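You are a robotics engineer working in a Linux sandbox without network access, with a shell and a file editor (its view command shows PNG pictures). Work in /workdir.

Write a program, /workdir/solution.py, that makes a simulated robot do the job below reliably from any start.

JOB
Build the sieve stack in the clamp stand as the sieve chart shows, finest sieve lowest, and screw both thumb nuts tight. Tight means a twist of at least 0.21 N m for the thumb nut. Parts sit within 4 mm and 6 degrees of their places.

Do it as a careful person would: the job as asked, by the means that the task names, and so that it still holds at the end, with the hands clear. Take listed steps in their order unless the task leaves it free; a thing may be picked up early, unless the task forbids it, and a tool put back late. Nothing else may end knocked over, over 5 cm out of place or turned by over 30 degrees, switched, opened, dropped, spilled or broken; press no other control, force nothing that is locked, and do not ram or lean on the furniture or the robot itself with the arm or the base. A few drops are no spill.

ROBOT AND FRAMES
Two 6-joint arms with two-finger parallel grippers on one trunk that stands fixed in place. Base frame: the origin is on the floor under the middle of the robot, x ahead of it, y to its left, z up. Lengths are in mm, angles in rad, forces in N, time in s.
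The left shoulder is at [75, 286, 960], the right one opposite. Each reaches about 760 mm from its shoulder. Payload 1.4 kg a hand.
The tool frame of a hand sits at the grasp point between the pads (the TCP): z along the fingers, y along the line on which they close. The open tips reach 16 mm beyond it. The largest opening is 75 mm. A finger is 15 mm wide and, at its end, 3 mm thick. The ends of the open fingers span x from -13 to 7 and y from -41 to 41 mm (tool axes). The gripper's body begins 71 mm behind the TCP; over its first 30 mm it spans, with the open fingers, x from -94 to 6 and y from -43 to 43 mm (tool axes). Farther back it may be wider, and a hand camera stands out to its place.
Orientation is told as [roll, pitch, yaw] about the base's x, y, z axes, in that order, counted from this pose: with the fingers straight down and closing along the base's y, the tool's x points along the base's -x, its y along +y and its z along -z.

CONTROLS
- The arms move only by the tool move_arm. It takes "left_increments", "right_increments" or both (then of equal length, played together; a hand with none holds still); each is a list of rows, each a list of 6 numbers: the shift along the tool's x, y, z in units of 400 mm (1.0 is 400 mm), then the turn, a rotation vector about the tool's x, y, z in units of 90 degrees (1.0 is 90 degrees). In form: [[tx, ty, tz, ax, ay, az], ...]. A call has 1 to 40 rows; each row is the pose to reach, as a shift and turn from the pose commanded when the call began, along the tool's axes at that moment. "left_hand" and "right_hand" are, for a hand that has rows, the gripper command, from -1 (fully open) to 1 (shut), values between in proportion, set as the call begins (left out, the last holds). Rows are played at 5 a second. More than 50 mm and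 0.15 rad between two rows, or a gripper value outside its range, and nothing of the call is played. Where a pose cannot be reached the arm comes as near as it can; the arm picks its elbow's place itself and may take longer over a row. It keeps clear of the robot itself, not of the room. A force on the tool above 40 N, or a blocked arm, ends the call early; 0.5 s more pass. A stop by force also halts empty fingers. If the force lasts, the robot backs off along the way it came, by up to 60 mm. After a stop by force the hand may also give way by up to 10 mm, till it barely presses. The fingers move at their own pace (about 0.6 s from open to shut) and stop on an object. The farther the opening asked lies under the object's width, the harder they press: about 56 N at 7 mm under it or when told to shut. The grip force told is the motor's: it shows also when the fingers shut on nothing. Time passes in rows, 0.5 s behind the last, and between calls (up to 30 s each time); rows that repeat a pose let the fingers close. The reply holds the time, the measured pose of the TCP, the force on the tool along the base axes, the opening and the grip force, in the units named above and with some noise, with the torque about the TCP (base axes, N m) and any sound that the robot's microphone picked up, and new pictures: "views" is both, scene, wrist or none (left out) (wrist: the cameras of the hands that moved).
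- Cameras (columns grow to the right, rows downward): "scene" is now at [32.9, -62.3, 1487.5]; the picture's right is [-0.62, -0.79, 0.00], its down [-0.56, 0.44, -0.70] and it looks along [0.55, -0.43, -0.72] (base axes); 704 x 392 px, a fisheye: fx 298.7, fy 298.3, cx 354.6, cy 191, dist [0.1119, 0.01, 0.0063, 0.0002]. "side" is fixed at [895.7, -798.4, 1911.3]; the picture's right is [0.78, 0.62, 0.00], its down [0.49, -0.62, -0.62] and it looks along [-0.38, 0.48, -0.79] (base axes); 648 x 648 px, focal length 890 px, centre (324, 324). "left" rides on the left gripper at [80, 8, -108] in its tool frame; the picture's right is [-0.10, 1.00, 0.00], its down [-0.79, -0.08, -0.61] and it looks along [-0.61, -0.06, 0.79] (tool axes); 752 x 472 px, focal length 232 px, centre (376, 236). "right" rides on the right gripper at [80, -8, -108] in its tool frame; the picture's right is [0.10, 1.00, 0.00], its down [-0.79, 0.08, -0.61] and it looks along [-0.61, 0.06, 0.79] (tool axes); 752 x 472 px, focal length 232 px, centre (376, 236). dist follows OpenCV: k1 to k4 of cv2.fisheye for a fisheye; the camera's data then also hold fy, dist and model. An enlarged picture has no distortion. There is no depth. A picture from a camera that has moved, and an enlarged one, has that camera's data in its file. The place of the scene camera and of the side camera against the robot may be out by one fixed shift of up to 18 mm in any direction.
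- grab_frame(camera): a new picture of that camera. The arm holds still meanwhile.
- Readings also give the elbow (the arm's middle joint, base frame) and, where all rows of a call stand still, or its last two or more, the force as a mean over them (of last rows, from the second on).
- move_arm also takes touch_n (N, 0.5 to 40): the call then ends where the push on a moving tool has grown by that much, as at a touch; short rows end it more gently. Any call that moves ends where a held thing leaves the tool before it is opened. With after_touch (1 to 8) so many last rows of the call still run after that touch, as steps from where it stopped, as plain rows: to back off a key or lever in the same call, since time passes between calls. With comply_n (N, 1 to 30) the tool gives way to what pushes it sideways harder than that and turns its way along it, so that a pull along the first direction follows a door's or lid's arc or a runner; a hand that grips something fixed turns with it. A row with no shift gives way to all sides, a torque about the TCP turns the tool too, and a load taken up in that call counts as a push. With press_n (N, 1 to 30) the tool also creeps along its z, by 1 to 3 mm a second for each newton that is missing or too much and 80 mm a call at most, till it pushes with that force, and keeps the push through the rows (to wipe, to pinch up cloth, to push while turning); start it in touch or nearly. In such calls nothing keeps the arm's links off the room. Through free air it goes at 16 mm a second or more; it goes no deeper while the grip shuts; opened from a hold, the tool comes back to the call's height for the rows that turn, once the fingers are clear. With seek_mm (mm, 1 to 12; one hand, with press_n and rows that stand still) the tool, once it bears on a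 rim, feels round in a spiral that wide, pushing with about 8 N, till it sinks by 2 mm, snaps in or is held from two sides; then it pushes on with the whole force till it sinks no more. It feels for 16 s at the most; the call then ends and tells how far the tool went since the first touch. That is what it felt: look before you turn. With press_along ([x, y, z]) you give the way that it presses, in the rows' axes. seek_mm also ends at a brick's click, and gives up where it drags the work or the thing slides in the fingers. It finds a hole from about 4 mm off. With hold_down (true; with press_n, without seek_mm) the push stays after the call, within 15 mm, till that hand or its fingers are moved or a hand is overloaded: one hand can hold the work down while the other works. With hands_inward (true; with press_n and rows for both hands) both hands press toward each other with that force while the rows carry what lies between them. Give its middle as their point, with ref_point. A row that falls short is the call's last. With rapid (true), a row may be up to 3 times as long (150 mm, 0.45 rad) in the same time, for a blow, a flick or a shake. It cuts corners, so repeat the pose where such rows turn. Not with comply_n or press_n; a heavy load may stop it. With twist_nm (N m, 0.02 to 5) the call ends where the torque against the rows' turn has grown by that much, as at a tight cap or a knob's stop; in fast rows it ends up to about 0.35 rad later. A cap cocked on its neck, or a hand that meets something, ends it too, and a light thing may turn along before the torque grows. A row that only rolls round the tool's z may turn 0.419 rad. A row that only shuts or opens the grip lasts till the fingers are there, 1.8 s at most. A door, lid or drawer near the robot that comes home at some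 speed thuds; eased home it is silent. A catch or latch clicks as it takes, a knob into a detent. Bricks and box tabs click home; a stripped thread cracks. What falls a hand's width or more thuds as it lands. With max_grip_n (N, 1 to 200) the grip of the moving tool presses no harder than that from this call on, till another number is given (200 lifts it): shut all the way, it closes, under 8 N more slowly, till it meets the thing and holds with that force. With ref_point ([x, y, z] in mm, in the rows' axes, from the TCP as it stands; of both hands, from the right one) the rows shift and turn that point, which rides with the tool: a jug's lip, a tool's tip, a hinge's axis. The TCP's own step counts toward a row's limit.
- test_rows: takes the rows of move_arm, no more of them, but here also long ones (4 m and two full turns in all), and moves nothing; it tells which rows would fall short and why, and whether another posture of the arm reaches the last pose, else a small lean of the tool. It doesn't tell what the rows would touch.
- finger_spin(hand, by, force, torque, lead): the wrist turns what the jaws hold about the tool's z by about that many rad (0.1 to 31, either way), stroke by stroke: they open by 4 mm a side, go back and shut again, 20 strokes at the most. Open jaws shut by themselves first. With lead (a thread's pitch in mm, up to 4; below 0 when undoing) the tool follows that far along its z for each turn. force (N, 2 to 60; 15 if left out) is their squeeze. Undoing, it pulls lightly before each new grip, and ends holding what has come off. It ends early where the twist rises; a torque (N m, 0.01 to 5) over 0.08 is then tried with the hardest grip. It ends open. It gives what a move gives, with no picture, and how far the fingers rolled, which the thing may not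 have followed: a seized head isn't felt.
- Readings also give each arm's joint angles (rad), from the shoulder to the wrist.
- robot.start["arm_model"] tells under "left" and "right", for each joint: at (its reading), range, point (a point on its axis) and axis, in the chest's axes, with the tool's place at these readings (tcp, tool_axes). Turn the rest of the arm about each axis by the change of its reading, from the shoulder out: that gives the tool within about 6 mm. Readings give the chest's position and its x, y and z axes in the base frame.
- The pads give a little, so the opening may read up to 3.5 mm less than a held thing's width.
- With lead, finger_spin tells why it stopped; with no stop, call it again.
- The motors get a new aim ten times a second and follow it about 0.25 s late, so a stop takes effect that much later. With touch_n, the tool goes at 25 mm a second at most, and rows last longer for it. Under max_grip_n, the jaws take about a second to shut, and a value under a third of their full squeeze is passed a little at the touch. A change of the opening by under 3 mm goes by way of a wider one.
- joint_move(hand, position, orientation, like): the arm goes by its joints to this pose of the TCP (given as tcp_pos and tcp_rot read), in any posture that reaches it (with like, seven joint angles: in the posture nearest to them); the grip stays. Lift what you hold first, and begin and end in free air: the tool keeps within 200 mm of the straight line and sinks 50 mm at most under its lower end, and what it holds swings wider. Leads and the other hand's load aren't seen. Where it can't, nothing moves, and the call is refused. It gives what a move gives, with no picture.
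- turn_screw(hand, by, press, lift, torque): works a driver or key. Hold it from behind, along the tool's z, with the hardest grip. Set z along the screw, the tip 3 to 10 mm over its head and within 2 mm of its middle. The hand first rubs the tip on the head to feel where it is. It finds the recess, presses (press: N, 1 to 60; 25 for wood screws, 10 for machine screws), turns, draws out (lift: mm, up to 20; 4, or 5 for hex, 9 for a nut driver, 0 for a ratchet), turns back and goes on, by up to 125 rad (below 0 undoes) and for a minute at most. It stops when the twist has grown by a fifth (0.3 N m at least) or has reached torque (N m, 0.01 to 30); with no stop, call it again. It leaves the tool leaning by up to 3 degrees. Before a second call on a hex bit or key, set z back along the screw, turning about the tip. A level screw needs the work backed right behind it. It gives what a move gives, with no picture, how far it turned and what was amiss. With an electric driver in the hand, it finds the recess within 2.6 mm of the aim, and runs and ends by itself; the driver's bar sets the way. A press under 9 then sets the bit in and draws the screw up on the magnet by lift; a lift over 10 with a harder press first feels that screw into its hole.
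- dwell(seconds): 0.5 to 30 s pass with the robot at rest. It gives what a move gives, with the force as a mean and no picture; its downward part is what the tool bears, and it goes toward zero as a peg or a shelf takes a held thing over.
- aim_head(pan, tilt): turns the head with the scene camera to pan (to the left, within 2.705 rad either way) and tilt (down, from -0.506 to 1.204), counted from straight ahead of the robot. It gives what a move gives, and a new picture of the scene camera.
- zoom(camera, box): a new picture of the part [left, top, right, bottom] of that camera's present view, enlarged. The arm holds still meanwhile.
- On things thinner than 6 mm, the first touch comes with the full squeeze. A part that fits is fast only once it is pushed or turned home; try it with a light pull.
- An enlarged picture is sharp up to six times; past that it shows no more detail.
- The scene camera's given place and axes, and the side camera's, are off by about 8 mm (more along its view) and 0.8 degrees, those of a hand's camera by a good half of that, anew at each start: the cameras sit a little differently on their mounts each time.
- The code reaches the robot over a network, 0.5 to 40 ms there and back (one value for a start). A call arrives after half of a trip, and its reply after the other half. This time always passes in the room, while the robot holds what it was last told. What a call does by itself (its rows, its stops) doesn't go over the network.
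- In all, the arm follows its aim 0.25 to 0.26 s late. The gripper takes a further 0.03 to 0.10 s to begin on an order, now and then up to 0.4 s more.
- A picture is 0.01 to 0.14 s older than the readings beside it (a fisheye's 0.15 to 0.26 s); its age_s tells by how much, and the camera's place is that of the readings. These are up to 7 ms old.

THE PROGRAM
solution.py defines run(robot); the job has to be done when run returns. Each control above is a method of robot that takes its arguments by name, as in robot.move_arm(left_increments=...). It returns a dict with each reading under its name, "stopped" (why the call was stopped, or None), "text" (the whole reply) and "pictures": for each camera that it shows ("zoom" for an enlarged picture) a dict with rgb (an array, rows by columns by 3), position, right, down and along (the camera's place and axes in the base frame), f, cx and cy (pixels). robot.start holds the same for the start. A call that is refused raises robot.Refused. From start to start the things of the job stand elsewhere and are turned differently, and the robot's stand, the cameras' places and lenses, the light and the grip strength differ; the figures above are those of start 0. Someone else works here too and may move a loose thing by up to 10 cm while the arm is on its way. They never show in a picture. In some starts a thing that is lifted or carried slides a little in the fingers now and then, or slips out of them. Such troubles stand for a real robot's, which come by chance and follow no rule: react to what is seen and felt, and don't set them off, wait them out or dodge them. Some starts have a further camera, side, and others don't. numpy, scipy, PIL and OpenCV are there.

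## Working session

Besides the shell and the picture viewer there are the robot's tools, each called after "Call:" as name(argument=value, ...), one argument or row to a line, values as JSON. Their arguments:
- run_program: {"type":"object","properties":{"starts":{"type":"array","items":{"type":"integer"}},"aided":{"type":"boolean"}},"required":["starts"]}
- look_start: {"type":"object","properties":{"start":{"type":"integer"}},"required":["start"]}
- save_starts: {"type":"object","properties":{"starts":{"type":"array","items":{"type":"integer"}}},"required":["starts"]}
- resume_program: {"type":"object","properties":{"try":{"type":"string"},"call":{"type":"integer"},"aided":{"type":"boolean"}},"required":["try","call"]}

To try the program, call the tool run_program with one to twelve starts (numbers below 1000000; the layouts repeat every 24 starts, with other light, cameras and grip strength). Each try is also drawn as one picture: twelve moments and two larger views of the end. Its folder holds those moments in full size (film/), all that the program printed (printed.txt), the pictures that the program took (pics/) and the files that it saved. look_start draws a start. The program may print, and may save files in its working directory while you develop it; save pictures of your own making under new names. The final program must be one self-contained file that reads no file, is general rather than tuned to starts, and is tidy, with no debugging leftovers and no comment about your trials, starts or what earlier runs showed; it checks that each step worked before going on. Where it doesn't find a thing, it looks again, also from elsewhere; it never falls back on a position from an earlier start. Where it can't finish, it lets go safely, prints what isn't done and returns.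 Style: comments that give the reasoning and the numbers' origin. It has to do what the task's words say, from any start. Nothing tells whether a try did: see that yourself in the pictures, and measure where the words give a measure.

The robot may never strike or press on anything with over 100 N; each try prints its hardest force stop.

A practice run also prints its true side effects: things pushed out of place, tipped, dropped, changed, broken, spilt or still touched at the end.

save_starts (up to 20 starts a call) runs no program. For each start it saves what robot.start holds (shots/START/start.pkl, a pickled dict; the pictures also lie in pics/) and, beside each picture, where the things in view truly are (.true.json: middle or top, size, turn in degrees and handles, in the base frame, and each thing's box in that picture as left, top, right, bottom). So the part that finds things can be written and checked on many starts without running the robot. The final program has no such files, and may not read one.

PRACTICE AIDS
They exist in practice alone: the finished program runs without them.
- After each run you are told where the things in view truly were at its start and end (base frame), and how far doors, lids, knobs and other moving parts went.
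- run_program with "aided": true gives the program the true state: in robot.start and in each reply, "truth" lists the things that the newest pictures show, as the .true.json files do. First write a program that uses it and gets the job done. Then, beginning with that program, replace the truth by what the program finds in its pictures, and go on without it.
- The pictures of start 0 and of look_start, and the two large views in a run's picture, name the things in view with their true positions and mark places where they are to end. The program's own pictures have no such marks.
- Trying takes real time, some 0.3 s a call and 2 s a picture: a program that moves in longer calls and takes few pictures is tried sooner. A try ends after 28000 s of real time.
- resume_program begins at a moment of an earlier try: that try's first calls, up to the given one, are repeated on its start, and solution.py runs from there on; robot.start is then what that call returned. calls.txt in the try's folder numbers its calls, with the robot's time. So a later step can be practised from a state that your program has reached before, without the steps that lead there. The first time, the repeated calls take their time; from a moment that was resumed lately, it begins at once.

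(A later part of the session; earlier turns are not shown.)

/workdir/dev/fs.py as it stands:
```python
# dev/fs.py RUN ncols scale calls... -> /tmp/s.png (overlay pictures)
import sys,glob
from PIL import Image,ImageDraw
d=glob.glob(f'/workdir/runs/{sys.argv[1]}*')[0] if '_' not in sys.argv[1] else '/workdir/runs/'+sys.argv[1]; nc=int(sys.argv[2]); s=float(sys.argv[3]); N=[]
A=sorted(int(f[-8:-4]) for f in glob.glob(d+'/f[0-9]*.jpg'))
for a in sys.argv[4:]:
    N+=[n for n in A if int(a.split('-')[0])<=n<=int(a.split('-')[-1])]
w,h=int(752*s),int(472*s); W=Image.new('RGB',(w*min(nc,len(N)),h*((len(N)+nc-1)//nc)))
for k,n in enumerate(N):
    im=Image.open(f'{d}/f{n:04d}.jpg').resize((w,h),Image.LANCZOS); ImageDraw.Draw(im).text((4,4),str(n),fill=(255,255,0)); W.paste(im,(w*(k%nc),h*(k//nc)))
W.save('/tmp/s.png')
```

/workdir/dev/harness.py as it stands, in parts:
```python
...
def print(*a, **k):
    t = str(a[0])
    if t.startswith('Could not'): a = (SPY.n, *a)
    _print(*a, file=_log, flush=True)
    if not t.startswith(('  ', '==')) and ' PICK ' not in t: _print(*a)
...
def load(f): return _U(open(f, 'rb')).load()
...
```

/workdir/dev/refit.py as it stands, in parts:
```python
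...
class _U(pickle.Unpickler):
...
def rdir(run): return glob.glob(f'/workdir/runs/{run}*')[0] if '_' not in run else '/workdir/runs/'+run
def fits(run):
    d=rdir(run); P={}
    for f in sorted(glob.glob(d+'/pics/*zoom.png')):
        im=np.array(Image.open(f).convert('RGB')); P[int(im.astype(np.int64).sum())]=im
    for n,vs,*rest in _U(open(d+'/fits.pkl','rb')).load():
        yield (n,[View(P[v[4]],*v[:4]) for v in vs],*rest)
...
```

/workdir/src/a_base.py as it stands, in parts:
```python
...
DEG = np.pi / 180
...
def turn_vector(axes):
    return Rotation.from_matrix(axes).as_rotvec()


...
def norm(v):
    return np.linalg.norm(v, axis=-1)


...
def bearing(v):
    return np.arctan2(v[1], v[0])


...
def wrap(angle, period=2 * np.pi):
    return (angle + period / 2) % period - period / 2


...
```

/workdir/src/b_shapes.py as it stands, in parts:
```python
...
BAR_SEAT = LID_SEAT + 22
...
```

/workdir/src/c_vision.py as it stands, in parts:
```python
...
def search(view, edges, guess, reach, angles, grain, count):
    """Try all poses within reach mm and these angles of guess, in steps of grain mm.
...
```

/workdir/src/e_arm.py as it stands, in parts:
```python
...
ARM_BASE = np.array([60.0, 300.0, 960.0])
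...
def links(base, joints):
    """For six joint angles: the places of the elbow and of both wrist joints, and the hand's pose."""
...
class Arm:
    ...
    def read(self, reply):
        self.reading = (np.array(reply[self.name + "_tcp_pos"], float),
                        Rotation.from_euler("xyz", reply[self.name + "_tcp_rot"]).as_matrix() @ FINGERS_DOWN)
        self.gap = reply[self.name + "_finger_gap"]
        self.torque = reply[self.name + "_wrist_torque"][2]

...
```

Call:
run_program(
  starts=[185,219],
  aided=true,
)

```text
start 185: the program ran to its end; ended at 225 s after 168 calls; force stops 0; side effects: none; picture: runs/047_start185/film.png
truly, at the start (base frame, mm): sieve pan middle [576.0, 152.0, 790.0], turned -94.0 degrees; test sieve middle [445.0, 141.0, 790.0], turned -100.0 degrees; test sieve middle [574.0, -192.0, 790.0], turned -87.0 degrees; test sieve middle [556.0, 240.0, 790.0], turned -86.0 degrees; test sieve middle [415.0, 19.0, 790.0], turned 156.0 degrees; test sieve middle [433.0, -94.0, 790.0], turned 111.0 degrees; test sieve middle [461.0, 238.0, 790.0], turned -53.0 degrees; sieve lid middle [438.0, -217.0, 786.0], turned -78.0 degrees; clamp bar middle [506.0, -154.0, 781.0], turned -93.0 degrees; spacer sleeve middle [513.0, 162.0, 783.0], turned -54.0 degrees; spacer sleeve middle [527.0, -263.0, 783.0], turned 160.0 degrees; thumb nut middle [537.0, -315.0, 782.0], turned 100.0 degrees; thumb nut middle [477.0, -313.0, 782.0], turned -114.0 degrees; clamp stand middle [565.0, 10.0, 898.0], turned -90.0 degrees
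truly, at the end (base frame, mm): sieve pan middle [576.0, 152.0, 790.0], turned -94.0 degrees; test sieve middle [445.0, 141.0, 790.0], turned -100.0 degrees; test sieve middle [574.0, -192.0, 790.0], turned -87.0 degrees; test sieve middle [556.0, 240.0, 790.0], turned -86.0 degrees; test sieve middle [415.0, 19.0, 790.0], turned 156.0 degrees; test sieve middle [433.0, -94.0, 790.0], turned 111.0 degrees; test sieve middle [461.0, 238.0, 790.0], turned -53.0 degrees; sieve lid middle [438.0, -217.0, 786.0], turned -78.0 degrees; clamp bar middle [506.0, -154.0, 781.0], turned -93.0 degrees; spacer sleeve middle [513.0, 162.0, 783.0], turned -54.0 degrees; spacer sleeve middle [527.0, -263.0, 783.0], turned 160.0 degrees; thumb nut middle [537.0, -315.0, 782.0], turned 100.0 degrees; thumb nut middle [477.0, -313.0, 782.0], turned -114.0 degrees; sieve chart middle [690.0, -99.0, 803.0], turned -94.0 degrees; high spot switch middle [830.0, -171.0, 840.0], turned to 18.0 degrees (shut -18.0, open 18.0); soil probe middle [760.0, -250.0, 785.0], turned 0.0 degrees
truly, parts that move: high spot switch turns from -18 (shut) to 18 (open) degrees: 18 at the start, 18 to 18 on the way, 18 at the end
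calls 168 t 224.7 wall 97 {'move_arm': (144, 79), 'dwell': (24, 18)}

start 219: the program ran to its end; ended at 231 s after 168 calls; force stops 0; side effects: none; picture: runs/047_start219/film.png
truly, at the start (base frame, mm): sieve pan middle [489.0, 188.0, 790.0], turned -10.0 degrees; test sieve middle [383.0, 203.0, 790.0], turned 162.0 degrees; test sieve middle [487.0, -175.0, 790.0], turned -88.0 degrees; test sieve middle [473.0, 277.0, 790.0], turned -176.0 degrees; test sieve middle [335.0, 112.0, 790.0], turned -86.0 degrees; test sieve middle [467.0, -78.0, 790.0], turned -88.0 degrees; test sieve middle [378.0, 295.0, 790.0], turned 129.0 degrees; sieve lid middle [362.0, -254.0, 786.0], turned -122.0 degrees; clamp bar middle [310.0, -65.0, 781.0], turned 93.0 degrees; spacer sleeve middle [378.0, -3.0, 783.0], turned 175.0 degrees; spacer sleeve middle [376.0, 45.0, 783.0], turned 30.0 degrees; thumb nut middle [487.0, -274.0, 782.0], turned 20.0 degrees; thumb nut middle [357.0, -178.0, 782.0], turned 4.0 degrees; clamp stand middle [465.0, 60.0, 898.0], turned -90.0 degrees; sieve chart middle [577.0, -25.0, 803.0], turned -89.0 degrees
truly, at the end (base frame, mm): sieve pan middle [489.0, 188.0, 790.0], turned -10.0 degrees; test sieve middle [383.0, 203.0, 790.0], turned 162.0 degrees; test sieve middle [487.0, -175.0, 790.0], turned -88.0 degrees; test sieve middle [473.0, 277.0, 790.0], turned -176.0 degrees; test sieve middle [335.0, 112.0, 790.0], turned -86.0 degrees; test sieve middle [467.0, -78.0, 790.0], turned -88.0 degrees; test sieve middle [378.0, 295.0, 790.0], turned 129.0 degrees; sieve lid middle [362.0, -254.0, 786.0], turned -122.0 degrees; clamp bar middle [310.0, -65.0, 781.0], turned 93.0 degrees; spacer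 sleeve middle [378.0, -3.0, 783.0], turned 175.0 degrees; spacer sleeve middle [376.0, 45.0, 783.0], turned 30.0 degrees; thumb nut middle [487.0, -274.0, 782.0], turned 20.0 degrees; thumb nut middle [357.0, -178.0, 782.0], turned 4.0 degrees; high spot switch middle [730.0, -121.0, 840.0], turned to 18.0 degrees (shut -18.0, open 18.0); soil probe middle [660.0, -200.0, 785.0], turned 0.0 degrees; light bar switch middle [730.0, -60.0, 840.0], turned to 18.0 degrees (shut -18.0, open 18.0)
truly, parts that move: high spot switch turns from -18 (shut) to 18 (open) degrees: 18 at the start, 18 to 18 on the way, 18 at the end; light bar switch turns from -18 (shut) to 18 (open) degrees: 18 at the start, 18 to 18 on the way, 18 at the end
calls 168 t 230.7 wall 101 {'move_arm': (144, 82), 'dwell': (24, 18)}
```

```bash
cd /workdir && cat > dev/ex.py <<'E'
exec(open('/workdir/dev/refit.py').read().split("if __name__")[0])
np.set_printoptions(precision=1,legacy='1.25',suppress=True)
b=ARM_BASE*(1,-1,1)
for run in sys.argv[1:]:
    R=_U(open(rdir(run)+'/exp.pkl','rb')).load(); print(run)
    for tag in dict.fromkeys(r[0] for r in R):
        S=[r for r in R if r[0]==tag]; q,c,a,j=(np.array([r[k] for r in S]) for k in (1,2,3,4))
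        if tag[0]=='j':
            k=int(tag[1]); print(tag,'cmd',np.int32(np.round(1e3*(c-q)[:,k])),'got',np.int32(np.round(1e3*(a-q)[:,k]))); continue
        E=[]
        for x,y in zip(q,a):
            P,Q=links(b,x)[1],links(b,y)[1]; E.append([(Q[0]+Q[1][:,2]*d)-(P[0]+P[1][:,2]*d) for d in (-36,80)])
        E=np.array(E); W=norm(E[:,:,:2]).max(1)
        print(tag,'joint rms',np.sqrt(((a-q)**2).mean(0))*1e3,'hole med/rms %.2f %.2f z %.2f'%(np.median(W),np.sqrt((W**2).mean()),np.sqrt((E[:,:,2]**2).mean())),'ik-joint', np.minimum((a-j).std(0),(a+j).std(0))*1e3)
E
python3 dev/ex.py 047_start185 047_start219 | sed -E 's/ +/ /g; s/\[ /[/g'
```

```text
047_start185
1 joint rms [1.4 2.2 3.6 6.6 3.7 4.8] hole med/rms 1.00 1.07 z 1.24 ik-joint [0.6 0.7 1.3 2.5 1.3 1.4]
w1 joint rms [1.6 2. 2.5 7.2 5.7 4.2] hole med/rms 0.88 1.11 z 0.97 ik-joint [0.7 0.7 1.5 3.4 1.4 1.4]
4 joint rms [1. 2.2 4.4 11.6 2.5 7.1] hole med/rms 0.78 0.92 z 1.26 ik-joint [0.6 1.1 1.7 2.7 1.3 1.7]
w4 joint rms [0.5 1.6 3. 10.6 2.5 7. ] hole med/rms 0.74 0.73 z 0.94 ik-joint [0.7 1.2 1.5 1.6 1.2 0.9]
d joint rms [1.5 2.5 5.4 6.5 4.5 3.7] hole med/rms 1.16 1.29 z 1.75 ik-joint [0.5 0.8 1.4 2.6 1.1 1.6]
wd joint rms [1.7 2.1 4.5 6. 3.2 4. ] hole med/rms 1.14 1.47 z 1.66 ik-joint [0.5 0.8 1.2 1.9 1.3 1.2]
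j0 cmd [0 2 4 6 4 2 0 -2 -4 -6 -4 -2] got [0 1 4 5 4 2 0 -1 -4 -6 -5 -3]
j1 cmd [-3 2 8 13 8 2 -3 -9 -14 -20 -14 -9] got [-3 -1 1 6 5 5 2 -4 -8 -10 -9 -8]
j2 cmd [4 6 8 10 8 6 4 2 0 -2 0 2] got [-1 0 0 -2 -2 -5 -7 -6 2 0 2 4]
j3 cmd [-6 7 20 33 20 7 -6 -19 -32 -45 -32 -19] got [-7 2 -3 9 21 20 17 6 2 -28 -27 -28]
j4 cmd [-1 8 17 26 17 8 -1 -10 -19 -28 -19 -10] got [-6 -6 1 11 12 15 12 4 -10 -22 -22 -22]
j5 cmd [0 9 18 27 18 9 0 -9 -18 -27 -18 -9] got [-4 -4 -3 13 16 16 11 0 -8 -18 -19 -13]
047_start219
1 joint rms [0.8 1.9 4.9 10.4 2.6 6. ] hole med/rms 0.64 0.74 z 0.76 ik-joint [0.6 0.8 1.4 2.5 1.1 1.6]
w1 joint rms [1. 2.1 3.8 9.5 2.4 4.9] hole med/rms 0.85 1.00 z 1.39 ik-joint [0.7 0.6 1.5 2.9 1. 1.4]
4 joint rms [1. 1.9 5.4 10.7 2.6 5.8] hole med/rms 0.77 0.84 z 1.34 ik-joint [0.7 0.8 1.4 2.7 1. 1.5]
w4 joint rms [1.1 2.1 4.6 7.8 2.4 7.4] hole med/rms 0.86 0.86 z 1.51 ik-joint [0.5 0.7 0.8 2.6 0.6 1.7]
d joint rms [0.9 1.7 3.7 5.6 3.7 4.6] hole med/rms 0.65 0.93 z 1.12 ik-joint [0.7 1.1 1.5 2. 1.5 1.3]
wd joint rms [1.1 2.5 4.5 6.2 4.4 4.4] hole med/rms 0.63 0.65 z 0.88 ik-joint [0.7 0.7 1.7 2.1 1.4 1.7]
j0 cmd [0 2 4 6 4 2 0 -2 -4 -6 -4 -2] got [1 2 4 5 5 2 0 0 -3 -3 -2 0]
j1 cmd [1 6 12 17 12 6 1 -5 -10 -16 -10 -5] got [-1 0 2 15 12 10 5 5 0 -12 -12 -11]
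j2 cmd [1 3 5 7 5 3 1 -1 -3 -5 -3 -1] got [1 4 4 6 6 6 8 -5 -3 -8 -8 -4]
j3 cmd [-2 11 24 37 24 11 -2 -15 -28 -41 -28 -15] got [4 3 16 26 30 27 12 -2 -10 -22 -23 -19]
j4 cmd [2 11 20 29 20 11 2 -7 -16 -25 -16 -7] got [-2 -2 6 14 15 13 10 -1 -6 -19 -19 -19]
j5 cmd [-1 8 17 26 17 8 -1 -10 -19 -28 -19 -10] got [2 -3 6 12 10 10 8 8 -12 -14 -15 -17]
```

```bash
cd /workdir && cat > dev/bp.py <<'E'
# dev/bp.py RUN a b : bar pose as seen, relative to the stand, with the truth and the hand's reading
exec(open('/workdir/dev/refit.py').read().split("if __name__")[0])
import re
np.set_printoptions(precision=1,legacy='1.25',suppress=True)
def looks(run):
    F=_U(open(rdir(run)+'/fits.pkl','rb')).load(); L={}
    for l in open(rdir(run)+'/log.txt'):
        m=re.match(r'\s*(\d+) miss \[(.*?)\].*true \[(.*?)\] tilt (\S+) yaw (\S+) stand \[.*\] (\S+)',l)
        if m: L[int(m[1])]=(np.array(m[2].split(),float),np.array(m[3].split(),float),wrap(float(m[5])-float(m[6]),180))
    for f in F:
        if f['shape'][0]=='ASM': S=f
        elif f['shape']=='BAR' and f['n'] in L:
            yield f['n'],f['pose'][0]-S['guess'][0]-BAR_SEAT*Z,wrap(bearing(f['pose'][1][:,0])-bearing(S['guess'][1][:,0]),np.pi)/DEG,L[f['n']],S,f
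if __name__=='__main__':
  for n,d,yaw,(miss,true,ty),S,f in looks(sys.argv[1]):
    if int(sys.argv[2])<=n<=int(sys.argv[3]):
        print(n,'seen',d,'yaw %.1f'%yaw,'| miss',miss[:2],'true',true[:2],ty,'| stand moved',(S['pose'][0]-S['guess'][0]+(S['pose'][1]-S['guess'][1])@(246*Z))[:2],'%.1f'%(turn_vector(S['pose'][1]@S['guess'][1].T)[2]/DEG),'s %.2f %.2f'%(S['support'],f['support']))
E
python3 dev/bp.py 045_start219 305 376 | sed -E 's/ +/ /g; s/\[ /[/g'; python3 dev/fs.py 045_start219 2 0.9 327 354
```

```text
306 seen [1.9 0.5 50.9] yaw -0.2 | miss [2. -0.3] true [2. -0.7] 0.0 | stand moved [-0.1 -0.3] 0.1 s 0.71 0.86
308 seen [1.5 0.4 45.9] yaw 0.2 | miss [1.7 -0.3] true [1. -0.7] 0.0 | stand moved [-0.2 0.3] -0.0 s 0.70 0.89
312 seen [2.4 -0.1 44.1] yaw -0.1 | miss [2.5 -0.8] true [2. -0.7] 0.0 | stand moved [-0.8 0.7] 0.1 s 0.73 0.87
314 seen [2.6 -0.4 45.2] yaw -0.1 | miss [2.7 -1.1] true [2. -0.7] 0.0 | stand moved [-0.9 1.7] 0.1 s 0.70 0.86
316 seen [1.2 0.2 45.4] yaw -0.0 | miss [1.2 -0.5] true [1. 0.3] 0.0 | stand moved [-0.2 0.1] -0.0 s 0.70 0.89
320 seen [0.6 2.2 42.8] yaw 0.9 | miss [1.6 1.5] true [1. 1.3] 1.0 | stand moved [0.4 -0.6] -0.0 s 0.73 0.83
322 seen [0.2 3.3 48.7] yaw 1.0 | miss [1.3 1.4] true [0. 1.1] 1.0 | stand moved [-0.1 -0.4] -0.0 s 0.71 0.86
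325 seen [1.6 3.4 43.6] yaw -0.1 | miss [1.8 1.5] true [2. 0.1] 0.0 | stand moved [0.2 -0.8] 0.1 s 0.73 0.88
327 seen [1.2 3.4 44. ] yaw 0.0 | miss [1.2 1.5] true [1. 0.1] 0.0 | stand moved [0.4 -0.6] -0.1 s 0.73 0.87
329 seen [0.8 3.2 44.6] yaw 0.1 | miss [1. 1.3] true [1. 0.1] 0.0 | stand moved [0.5 -0.5] -0.1 s 0.73 0.88
333 seen [0.8 1.8 47. ] yaw 0.1 | miss [0.9 -0.1] true [1. 0.1] 0.0 | stand moved [0.6 0.5] -0.1 s 0.70 0.87
338 seen [0.5 1.9 42.6] yaw 1.0 | miss [1.6 -0. ] true [0. 0.1] 1.0 | stand moved [-1.3 1.4] 0.2 s 0.73 0.87
341 seen [1.6 2.1 49.3] yaw 0.7 | miss [2.3 2.6] true [2. 1.5] 1.0 | stand moved [-0.3 -0.3] 0.0 s 0.72 0.87
344 seen [-0.3 1.5 43.3] yaw 0.1 | miss [-0.3 2. ] true [-0. 1.5] 0.0 | stand moved [0.9 -1.2] -0.1 s 0.72 0.89
346 seen [0.7 0.3 43.3] yaw 0.0 | miss [0.7 0.8] true [1. 0.5] 0.0 | stand moved [0.3 -0.5] -0.0 s 0.74 0.89
354 seen [0.1 0.6 18.4] yaw 0.9 | miss [0.9 1.1] true [-0. 0.5] 1.0 | stand moved [-0.1 0.6] 0.1 s 0.75 0.88
356 seen [0.5 1.8 46.6] yaw 1.1 | miss [1.7 -1.3] true [1.1 -2.1] 1.0 | stand moved [0.4 -0.7] -0.2 s 0.72 0.88
358 seen [3.1 0.9 44. ] yaw -0.4 | miss [3.5 -2.2] true [3.1 -2.1] 0.0 | stand moved [-1.4 2.2] 0.2 s 0.73 0.89
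360 seen [1.4 3.5 43.1] yaw -0.4 | miss [1.9 0.4] true [2.1 -0.1] 0.0 | stand moved [-0.2 -0.4] 0.1 s 0.71 0.90
363 seen [1.1 3.9 45.3] yaw 0.2 | miss [1.3 0.8] true [1.1 -0.1] 0.0 | stand moved [-0.1 0.1] -0.1 s 0.72 0.87
367 seen [0.7 4.6 45.3] yaw 0.2 | miss [1. 1.5] true [1.1 0.9] 0.0 | stand moved [0.9 -1.1] -0.1 s 0.72 0.86
369 seen [0.6 5.2 46.4] yaw 0.0 | miss [0.7 2.1] true [1.1 0.9] 0.0 | stand moved [1. -1.7] -0.1 s 0.71 0.90
371 seen [1.6 3.1 46.6] yaw -0.1 | miss [1.8 -0. ] true [2.1 -1.1] 0.0 | stand moved [0. 0.2] 0.0 s 0.70 0.88
376 seen [-0.3 2.5 42.3] yaw 1.6 | miss [-1.9 -0.6] true [0.1 -1.1] 2.0 | stand moved [-0.6 2. ] -0.0 s 0.72 0.86
```

View /tmp/s.png

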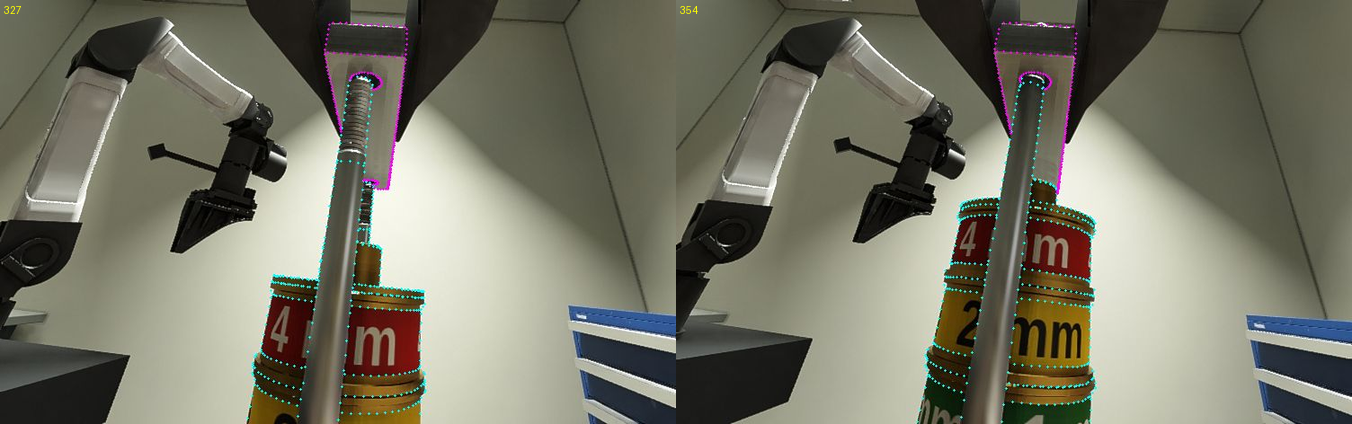

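```bash
cd /workdir && ls runs/045_start219/pics | head -8; cat runs/045_start219/pics/$(ls runs/045_start219/pics | grep json | grep -v true | sed -n 100p); cat > dev/rd.py <<'E'
exec(open('/workdir/dev/refit.py').read().split("if __name__")[0])
import json,re
np.set_printoptions(precision=2,legacy='1.25',suppress=True)
for d in sorted(sum((glob.glob(f'/workdir/runs/{r}*') for r in sys.argv[1:]),[])):
    M={m[0]:m for m in _U(open(d+'/moves.pkl','rb')).load()}
    calls=[l.split() for l in open(d+'/calls.txt') if l[0].isdigit()]; zs=[int(c[0]) for c in calls if c[3]=='zoom']
    P=sorted(p for p in glob.glob(d+'/pics/*zoom*.json') if 'true' not in p); O={'left':[],'right':[]}
    for n,p in zip(zs,P):
        if n-1 in M:
            j=json.load(open(p)); rd=M[n-1][3]; e=rd[1].T@(np.array(j['position'])-rd[0])
            if norm(e)<200: O[M[n-1][1]].append(e)
    print(d.split('/')[-1],len(zs),len(P),*[(a,np.median(o,0),np.std(o,0)) for a,o in O.items() if o])
E
python3 dev/rd.py 045 | sed -E 's/ +/ /g; s/\[ /[/g; s/array//g'
```

```text
000_left.json
000_left.png
000_right.json
000_right.png
000_scene.json
000_scene.png
000_side.json
000_side.png
{"position": [393.4, 223.7, 959.4], "right": [0.7917, 0.6106, 0.0201], "down": [-0.2264, 0.2627, 0.938], "along": [0.5673, -0.7472, 0.3461], "f": 531.9, "cx": 488.3, "cy": 401.0, "age_s": 0.028}045_start173 384 384 ('left', ([79.7 , -23.31, -108.12]), ([60.19, 62.63, 44.67])) ('right', ([44.99, 88.85, -16.03]), ([76.86, 92.91, 65.12]))
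045_start179 435 435 ('left', ([78.82, 7.65, -107.63]), ([54.96, 64.23, 58.76])) ('right', ([43.74, -8.84, -77.98]), ([63.69, 91.13, 66.59]))
045_start181 369 369 ('left', ([78.87, -10.12, -108.36]), ([52.31, 61.75, 56.76])) ('right', ([42.95, 97.75, -35.26]), ([66.68, 91.52, 69.19]))
045_start183 383 383 ('left', ([57. , 8.32, -108.03]), ([47.5 , 83.92, 43.75])) ('right', ([41.16, 90.26, -37.24]), ([55.18, 87.96, 56.34]))
045_start185 426 426 ('left', ([79.91, 7.45, -108.36]), ([27.8 , 19.57, 32.64])) ('right', ([75.29, -4.54, -79.46]), ([43. , 89.12, 50.71]))
045_start188 239 239 ('left', ([79.91, 7.99, -108.44]), ([0.22, 0.24, 0.16])) ('right', ([79.37, -7.78, -106.88]), ([0.27, 0.37, 0.25]))
045_start191 458 458 ('left', ([54.29, 7. , -107.43]), ([68.2 , 84.18, 59.76])) ('right', ([70.25, 13.02, -57.83]), ([81.9 , 90.59, 57.96]))
045_start217 373 373 ('left', ([74.29, -36.06, -107.85]), ([44.8 , 61.46, 58.8 ])) ('right', ([47.85, 48.57, -76.69]), ([64.91, 97.7 , 60.36]))
045_start219 519 519 ('left', ([79.66, -15.11, -93.07]), ([60.86, 83.85, 70.12])) ('right', ([56.07, 38.38, -53.29]), ([57.69, 87.06, 73.27]))
045_start224 332 332 ('left', ([56.69, 7.39, -91.84]), ([40.4 , 80.82, 62.09])) ('right', ([54.3 , 35.93, -85.68]), ([66.98, 73.07, 63.75]))
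045_start228 386 386 ('left', ([45.54, -15.46, -99.3 ]), ([69.77, 84.04, 60.4 ])) ('right', ([59.7 , 32.53, -52.05]), ([62.57, 92.3 , 65.45]))
045_start234 379 379 ('left', ([28.46, -41.25, -108.13]), ([50.21, 66. , 61.75])) ('right', ([72.72, 11.31, -87.87]), ([53.94, 87.33, 55.44]))
```

```bash
cd /workdir && ls runs/045_start219/pics | grep zoom | grep -v true | grep json | sed -n '1,3p;60,62p'; cat > dev/rd.py <<'E'
exec(open('/workdir/dev/refit.py').read().split("if __name__")[0])
import json,re
np.set_printoptions(precision=1,legacy='1.25',suppress=True)
for d in sorted(sum((glob.glob(f'/workdir/runs/{r}*') for r in sys.argv[1:]),[])):
    M={m[0]:m for m in _U(open(d+'/moves.pkl','rb')).load()}
    calls=[l.split() for l in open(d+'/calls.txt') if l[0].isdigit()]; zs=[int(c[0]) for c in calls if c[3]=='zoom']
    P=sorted((p for p in glob.glob(d+'/pics/*zoom*.json') if 'true' not in p),key=lambda p:int(re.search(r'pics/(\d+)',p)[1])); O={'left':[],'right':[]}
    for n,p in zip(zs,P):
        if n-1 in M:
            j=json.load(open(p)); rd=M[n-1][3]; e=rd[1].T@(np.array(j['position'])-rd[0])
            if norm(e)<200: O[M[n-1][1]].append(e)
    job=_U(open(sorted(glob.glob(d+'/state*.pkl'))[0],'rb')).load()
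    print(d.split('/')[-1],*[(a.name[0],np.median(O[a.name],0),np.std(O[a.name],0),'used',a.camera.eye) for a in job.arms])
E
python3 dev/rd.py 045 | sed -E "s/ +/ /g; s/\[ /[/g; s/array//g; s/[(),']//g"
```

```text
005_zoom.json
006_zoom.json
007_zoom.json
1058_zoom.json
105_zoom.json
1060_zoom.json
045_start173 l [79.7 8.1 -108.1] [0.2 0.3 0.2] used [80.2 8.1 -107.9] r [79.9 -8.5 -107.3] [0.3 0.3 0.4] used [78.9 -8.  -107.5]
045_start179 l [79.2 8.  -107.7] [0.2 0.3 0.3] used [79.5 7.9 -108.4] r [80.5 -8.5 -108.2] [0.3 0.6 0.4] used [80.5 -8.7 -107.6]
045_start181 l [79.6 8.1 -108.3] [0.2 0.4 0.2] used [80.1 7.8 -108.3] r [79.5 -8.2 -107.1] [0.4 0.5 0.3] used [78.7 -8.  -107.4]
045_start183 l [79.7 8.3 -108.3] [0.2 0.2 0.3] used [80.2 8.2 -108.2] r [79.9 -8.7 -107.4] [0.3 0.3 0.5] used [78.8 -8.7 -107.3]
045_start185 l [79.9 7.5 -108.5] [0.2 0.2 0.2] used [80.2 7.4 -108.5] r [80.1 -8.1 -106.9] [0.3 0.6 0.2] used [79.4 -6.6 -107.6]
045_start188 l [79.9 8.  -108.4] [0.2 0.2 0.2] used [80.4 8.  -108.4] r [79.4 -7.8 -106.9] [0.3 0.4 0.2] used [78.6 -7.9 -107.3]
045_start191 l [79.  7.3 -107.5] [0.2 0.2 0.2] used [79.4 7.2 -107.3] r [79.9 -7.  -107. ] [0.3 0.6 0.5] used [79.9 -6.4 -107.4]
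045_start217 l [79.4 7.7 -107.6] [0.2 0.3 0.2] used [79.5 7.7 -108.1] r [80.4 -7.6 -108.1] [0.2 0.4 0.3] used [80.7 -8.  -107.5]
045_start219 l [79.7 7.5 -108.3] [0.2 0.2 0.2] used [80.2 8.  -108.4] r [79.9 -7.7 -107.1] [0.3 0.5 0.3] used [79.2 -6.9 -107.4]
045_start224 l [79.6 8.1 -108.2] [0.2 0.3 0.2] used [80.  8.3 -107.8] r [79.8 -8.4 -107.2] [0.3 0.3 0.3] used [79.2 -8.5 -107.4]
045_start228 l [79.6 8.2 -108.3] [0.2 0.3 0.3] used [79.7 8.8 -108.7] r [79.9 -8.7 -107.2] [0.4 0.4 0.5] used [78.7 -8.2 -107.1]
045_start234 l [79.5 7.4 -108.1] [0.2 0.2 0.3] used [80.1 7.4 -108. ] r [79.9 -7.  -107.5] [0.3 0.3 0.4] used [79.5 -6.5 -107.6]
```

```bash
cd /workdir && grep -H "left the tool" runs/0{39,40,41,42,43,44,45}*/log.txt | sed -E 's/: the held.*//; s/runs.//; s/.log.txt//' ; for r in 041_start179 041_start183 041_start185 045_start179 045_start183 045_start185 045_start188; do awk '/ PICK /{n++; t=$2} /left the tool/{print FILENAME, n, t}' runs/$r/log.txt; done; cat > dev/bb.py <<'E'
exec(open('/workdir/dev/bp.py').read().split("if __name__=='__main__':\n  for")[0])
for d in sorted(sum((glob.glob(f'/workdir/runs/{r}*') for r in sys.argv[1:]),[])):
    run=d.split('/')[-1]; E=[]
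    for n,dd,yaw,(miss,true,ty),S,f in looks(run):
        if abs(yaw)<10 and dd[2]>15:
            s=np.sign(f['pose'][0][1]-f['cam'][0][1]); E.append((s*(miss-true)[1],dd[0]-true[0],yaw-ty))
    if E: print(run[-3:],int(s),len(E),np.mean(E,0),np.std(E,0)[0].round(1),end=' ; ')
E
python3 dev/bb.py 040 041 045 | sed -E "s/ +/ /g; s/\[ /[/g"; echo; python3 - <<'E'
exec(open('/workdir/dev/refit.py').read().split("if __name__")[0])
b=ARM_BASE*(1,-1,1)
for run in ('047_start185','047_start219'):
    R=_U(open(rdir(run)+'/exp.pkl','rb')).load()
    print(np.round([norm(links(b,r[3])[1][0]-links(b,p[3])[1][0]) for p,r in zip(R,R[1:]) if r[0][0]=='w'],1))
E
```

```text
039_start135:  !! 461 stopped in row 6 (right hand)
039_start138:  !! 387 stopped in row 6 (right hand)
041_start179:  !! 519 stopped in row 6 (right hand)
041_start183:  !! 502 stopped in row 6 (right hand)
041_start185:  !! 283 stopped in row 8 (right hand)
041_start185:  !! 743 stopped in row 10 (right hand)
045_start179:  !! 521 stopped in row 6 (right hand)
045_start183:  !! 523 stopped in row 6 (right hand)
045_start185:  !! 969 stopped in row 10 (right hand)
045_start188:  !! 304 stopped in row 6 (left hand)
runs/041_start179/log.txt 14 t=699
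runs/041_start183/log.txt 14 t=679
runs/041_start185/log.txt 9 t=428
runs/041_start185/log.txt 17 t=999
runs/045_start179/log.txt 13 t=683
runs/045_start183/log.txt 14 t=691
runs/045_start185/log.txt 16 t=1258
runs/045_start188/log.txt 10 t=450
144 -1 2 [1.1 -0. -0. ] 0.5 ; 145 -1 4 [0.5 -0. 0.1] 0.2 ; 146 -1 2 [0.5 -0.3 0.1] 0.2 ; 147 1 4 [0.5 -0.2 0. ] 0.2 ; 148 -1 4 [0. -0. 0.1] 0.3 ; 152 -1 4 [0.5 -0.1 -0. ] 0.3 ; 153 -1 3 [0.7 0.1 0.2] 0.1 ; 154 1 9 [0. -0. 0.] 0.2 ; 156 1 13 [1.5 -0.1 0. ] 0.4 ; 160 -1 3 [0.7 -0. -0.1] 0.2 ; 163 -1 4 [-0.5 0. 0.1] 0.4 ; 166 -1 4 [0.4 0.4 0. ] 0.5 ; 173 1 4 [0.6 -0.2 -0.2] 0.3 ; 174 -1 4 [0.9 -0.1 0.1] 0.0 ; 175 1 5 [0.2 0.1 -0. ] 0.4 ; 179 -1 12 [0.9 -0.1 0. ] 0.5 ; 180 1 5 [1.2 0.1 0. ] 0.1 ; 181 -1 3 [1. 0. 0.1] 0.4 ; 182 -1 2 [0.2 -0.1 -0.1] 0.2 ; 183 1 3 [0.2 0.1 -0.1] 0.4 ; 185 1 39 [-0. 0. -0.1] 0.5 ; 188 -1 3 [0.9 -0.2 0.1] 0.2 ; 189 -1 8 [0.9 -0.2 -0.1] 0.2 ; 173 1 4 [0.5 0.1 -0.1] 0.2 ; 179 -1 7 [1.1 -0.2 -0. ] 0.5 ; 181 -1 3 [0.9 -0.1 0.1] 0.2 ; 183 1 4 [0.6 0.2 0. ] 0.2 ; 185 1 102 [0.2 0.2 0.1] 0.5 ; 191 1 29 [0.4 -0. -0.1] 0.2 ; 217 -1 4 [0.9 -0.3 0.1] 0.3 ; 219 1 71 [0.5 -0.2 -0. ] 0.5 ; 224 -1 3 [0.7 0.1 -0. ] 0.1 ; 228 1 5 [0.6 0.1 -0.1] 0.5 ; 234 -1 3 [-0.2 0.1 0.1] 0.2 ; 
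[0.6 0.3 1.4 0.2 0.1 1.1 0.2 0.1 0.1 0.2 0.4 0.1 0.2 0.2 0.1 1.4 0.2 0.2 0.2 0.2 0.8 0.1 0.1 0.3]
[0.2 0.2 0.  0.4 0.1 0.  0.1 1.2 0.1 2.1 0.9 0.1 0.5 0.3 0.1 1.2 0.6 0.1 0.5 0.7 0.1 0.9 0.  0.1]
```

```bash
cd /workdir && cat dev/ed.py && grep -n -A14 "^def locate_widening" src/c_vision.py && grep -n "PICK bar" runs/045_start185/log.txt | tail -4 && sed -n 1,60p dev/mock.py | cut -c1-200
```

```text
def sub(f, a, b, n=1):
    f='/workdir/'+(f if '/' in f else f'src/{f}.py'); s=open(f).read(); assert s.count(a)>=1, (f,a); assert n==0 or s.count(a)==n, (f,a,s.count(a)); open(f,'w').write(s.replace(a,b))
def cut(f,a,b,new):
    f='/workdir/'+(f if '/' in f else f'src/{f}.py'); s=open(f).read(); i=s.index(a); j=s.index(b,i) if b else len(s); open(f,'w').write(s[:i]+new+s[j:])
195:def locate_widening(view, shape, guess, reach, tilt, yaw, others):
196-    """Like locate, but where the find is not sure, a search twice as wide gets its chance too."""
197-    fit = locate(view, shape, guess, reach, tilt, yaw, others)
198-    if fit.support > SURE:
199-        return fit
200-    wider = locate(view, shape, guess, min(2 * reach + 6, 55), min(2.5 * tilt, 12 * DEG), min(2.5 * yaw, 12 * DEG),
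201-                   others)
202-    return wider if wider.support > fit.support + (0.1 if shape in PLAIN else 0.03) else fit
203-
204-
765:991 t=1324 PICK bar [ 607.7 -153.3  765.2] right tilt 42 yaw 291/31 ease -19
784:1013 t=1374 PICK bar [ 607.6 -153.3  765.2] right tilt 38 yaw 291/31 ease -20
803:1035 t=1426 PICK bar [ 607.7 -153.3  765.2] right tilt 42 yaw 291/31 ease -21
822:1057 t=1477 PICK bar [ 607.7 -153.3  765.2] left tilt 52 yaw 291/-29 ease -22
# dry run of the whole program on the 24 layouts: joint model + perfect vision. usage: mock.py seed layouts...
exec(open('/workdir/dev/v.py').read())
sys.path.insert(0,'/workdir/dev'); from lay import layout
import traceback
D=np.array([1,5.5,1.5,13,9,9])*1e-3
class Robot:
    class Refused(Exception): pass
    def __init__(s,n,rng):
        s.start=pickle.load(open(f'/workdir/shots/{n}/start.pkl','rb')); s.rng=rng; s.n=0; s.t=0; s.worst={}
        s.aim={h:reading(s.start,h) for h in('left','right')}; s.pose=dict(s.aim); s.gap=dict(left=75,right=75)
        s.base=dict(left=ARM_BASE,right=ARM_BASE*(1,-1,1)); s.q={h:posture(s.base[h],s.aim[h])[0] for h in s.aim}
        s.shift=rng.normal(0,9,3)
        s.err={h:(rng.normal(0,4,3)-s.shift,turn(rng.normal(0,1,3)*(3,1.5,3.5)*DEG)) for h in s.aim}
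    def true(s,h,p=None): p=p or s.pose[h]; return p[0]-s.err[h][0],s.err[h][1]@p[1]
    def move_arm(s,**k):
        h='left' if 'left_increments' in k else 'right'; a0=s.aim[h]; s.n+=1; arm=JOB.arms[h=='right']; out={}
        for r in k[h+'_increments']:
            a=compose(a0,(np.array(r[:3])*400,turn(np.array(r[3:])*90*DEG)))
            assert norm(a[0]-s.aim[h][0])<50 and norm(turn_vector(a[1]@s.aim[h][1].T))<.15
            s.aim[h]=a; s.t+=.2
            c=posture(s.base[h],(a[0]+s.rng.normal(0,.55,3),a[1]))[0]; s.q[h]=np.clip(s.q[h],c-D,c+D); s.pose[h]=links(s.base[h],s.q[h])[1]
            if JOB.stand and STEP[0][:3] not in('run','scr'):
                P=JOB.posts(); t=s.true(h)
                P=P[norm(P[:,:3]-t[0])>42] if STEP[0][-3:]!='bar' else posts_of([Part('',STAND,JOB.stand.pose)])
                c=arm.clearances([t],s.gap[h],P,JOB.bench)[0]
                if c<s.worst.get(STEP[0],(0,))[0]: s.worst[STEP[0]]=(round(c),(t[0]-JOB.stand.pose[0]).round(),(arm.offset-s.err[h][0]).round(),[f.name for f in traceback.extract_stack()[-7:-3] if f.n
        s.t+=.5
        if h+'_hand' in k:
            o=(1-k[h+'_hand'])/2*75; nm=STEP[0].split()[-1]
            s.gap[h]=35 if abs(o-42)<.1 else o if o>1 else dict(lid=23,bar=23,sleeve=19).get(nm,27)
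        e=Rotation.from_matrix(s.pose[h][1]@FINGERS_DOWN).as_euler('xyz')
        return {h+'_tcp_pos':s.pose[h][0].round(1),h+'_tcp_rot':e.round(3),h+'_finger_gap':s.gap[h],h+'_wrist_torque':[0,0,.5*(s.gap[h]==27)],'stopped':None}
STEP=['']; CUR=[None]
class V: pass
def _view(arm,points,margin):
    CUR[0]=arm; R.n+=1; R.t+=.8
    c=compose(arm.mount,inverse(arm.pose)); p=c[0]+points@c[1].T
    if arm.camera.shows(arm.camera.pixels(p)).sum()<min(15,len(p)): raise Trouble('looks past')
    v=V(); v.eye=arm.camera_pose()[0]; return v
Arm.view=_view
def locate(view,shape,guess,reach,tilt=0,yaw=0,others=()):
    a=CUR[0]
    if a.held and shape is SIEVE and reach==6:
        t=np.arccos(-a.pose[1][2,2]); return Fit(compose(guess,(-Z*max(0,t/DEG-34)*.28,turn(-Y*.3*max(0,t-36*DEG)))),1)
    if shape is FINGERTIPS or a.held and shape is a.held.shape: return Fit(guess,1)
    if shape is NUT and reach==2.5: return Fit(moved(guess,-min(1,guess[0][2]-JOB.stand.pose[0][2]-NUT_SEAT)*Z),1)
    p=compose(compose(a.pose,inverse(R.true(a.name))),guess); return Fit((p[0],turn(turn_vector(p[1]))),1,0*shape.places)
def levels_off(*a): return 0
_sf=Job.sight_fit
def sf(j,a,seat):
    st=posture(a.base,a.reading)[1]
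    if st<20 and '<' not in OUT[-1]: OUT[-1]+=f'<{st:.0f}'
    return _sf(j,a,seat)
Job.sight_fit=sf
Job.head_tiles=lambda j,pan:None
def bench_height(t): return 775+R.shift[2]
def find_parts(tiles,bench,names,known):
    if names==['stand']: return [Part('stand',STAND,standing(S+R.shift,np.pi/2))]
    return [p for p in PARTS if p.name in names and (p in JOB.loose or not JOB.at_stand)]
_pick=Job.pick
```

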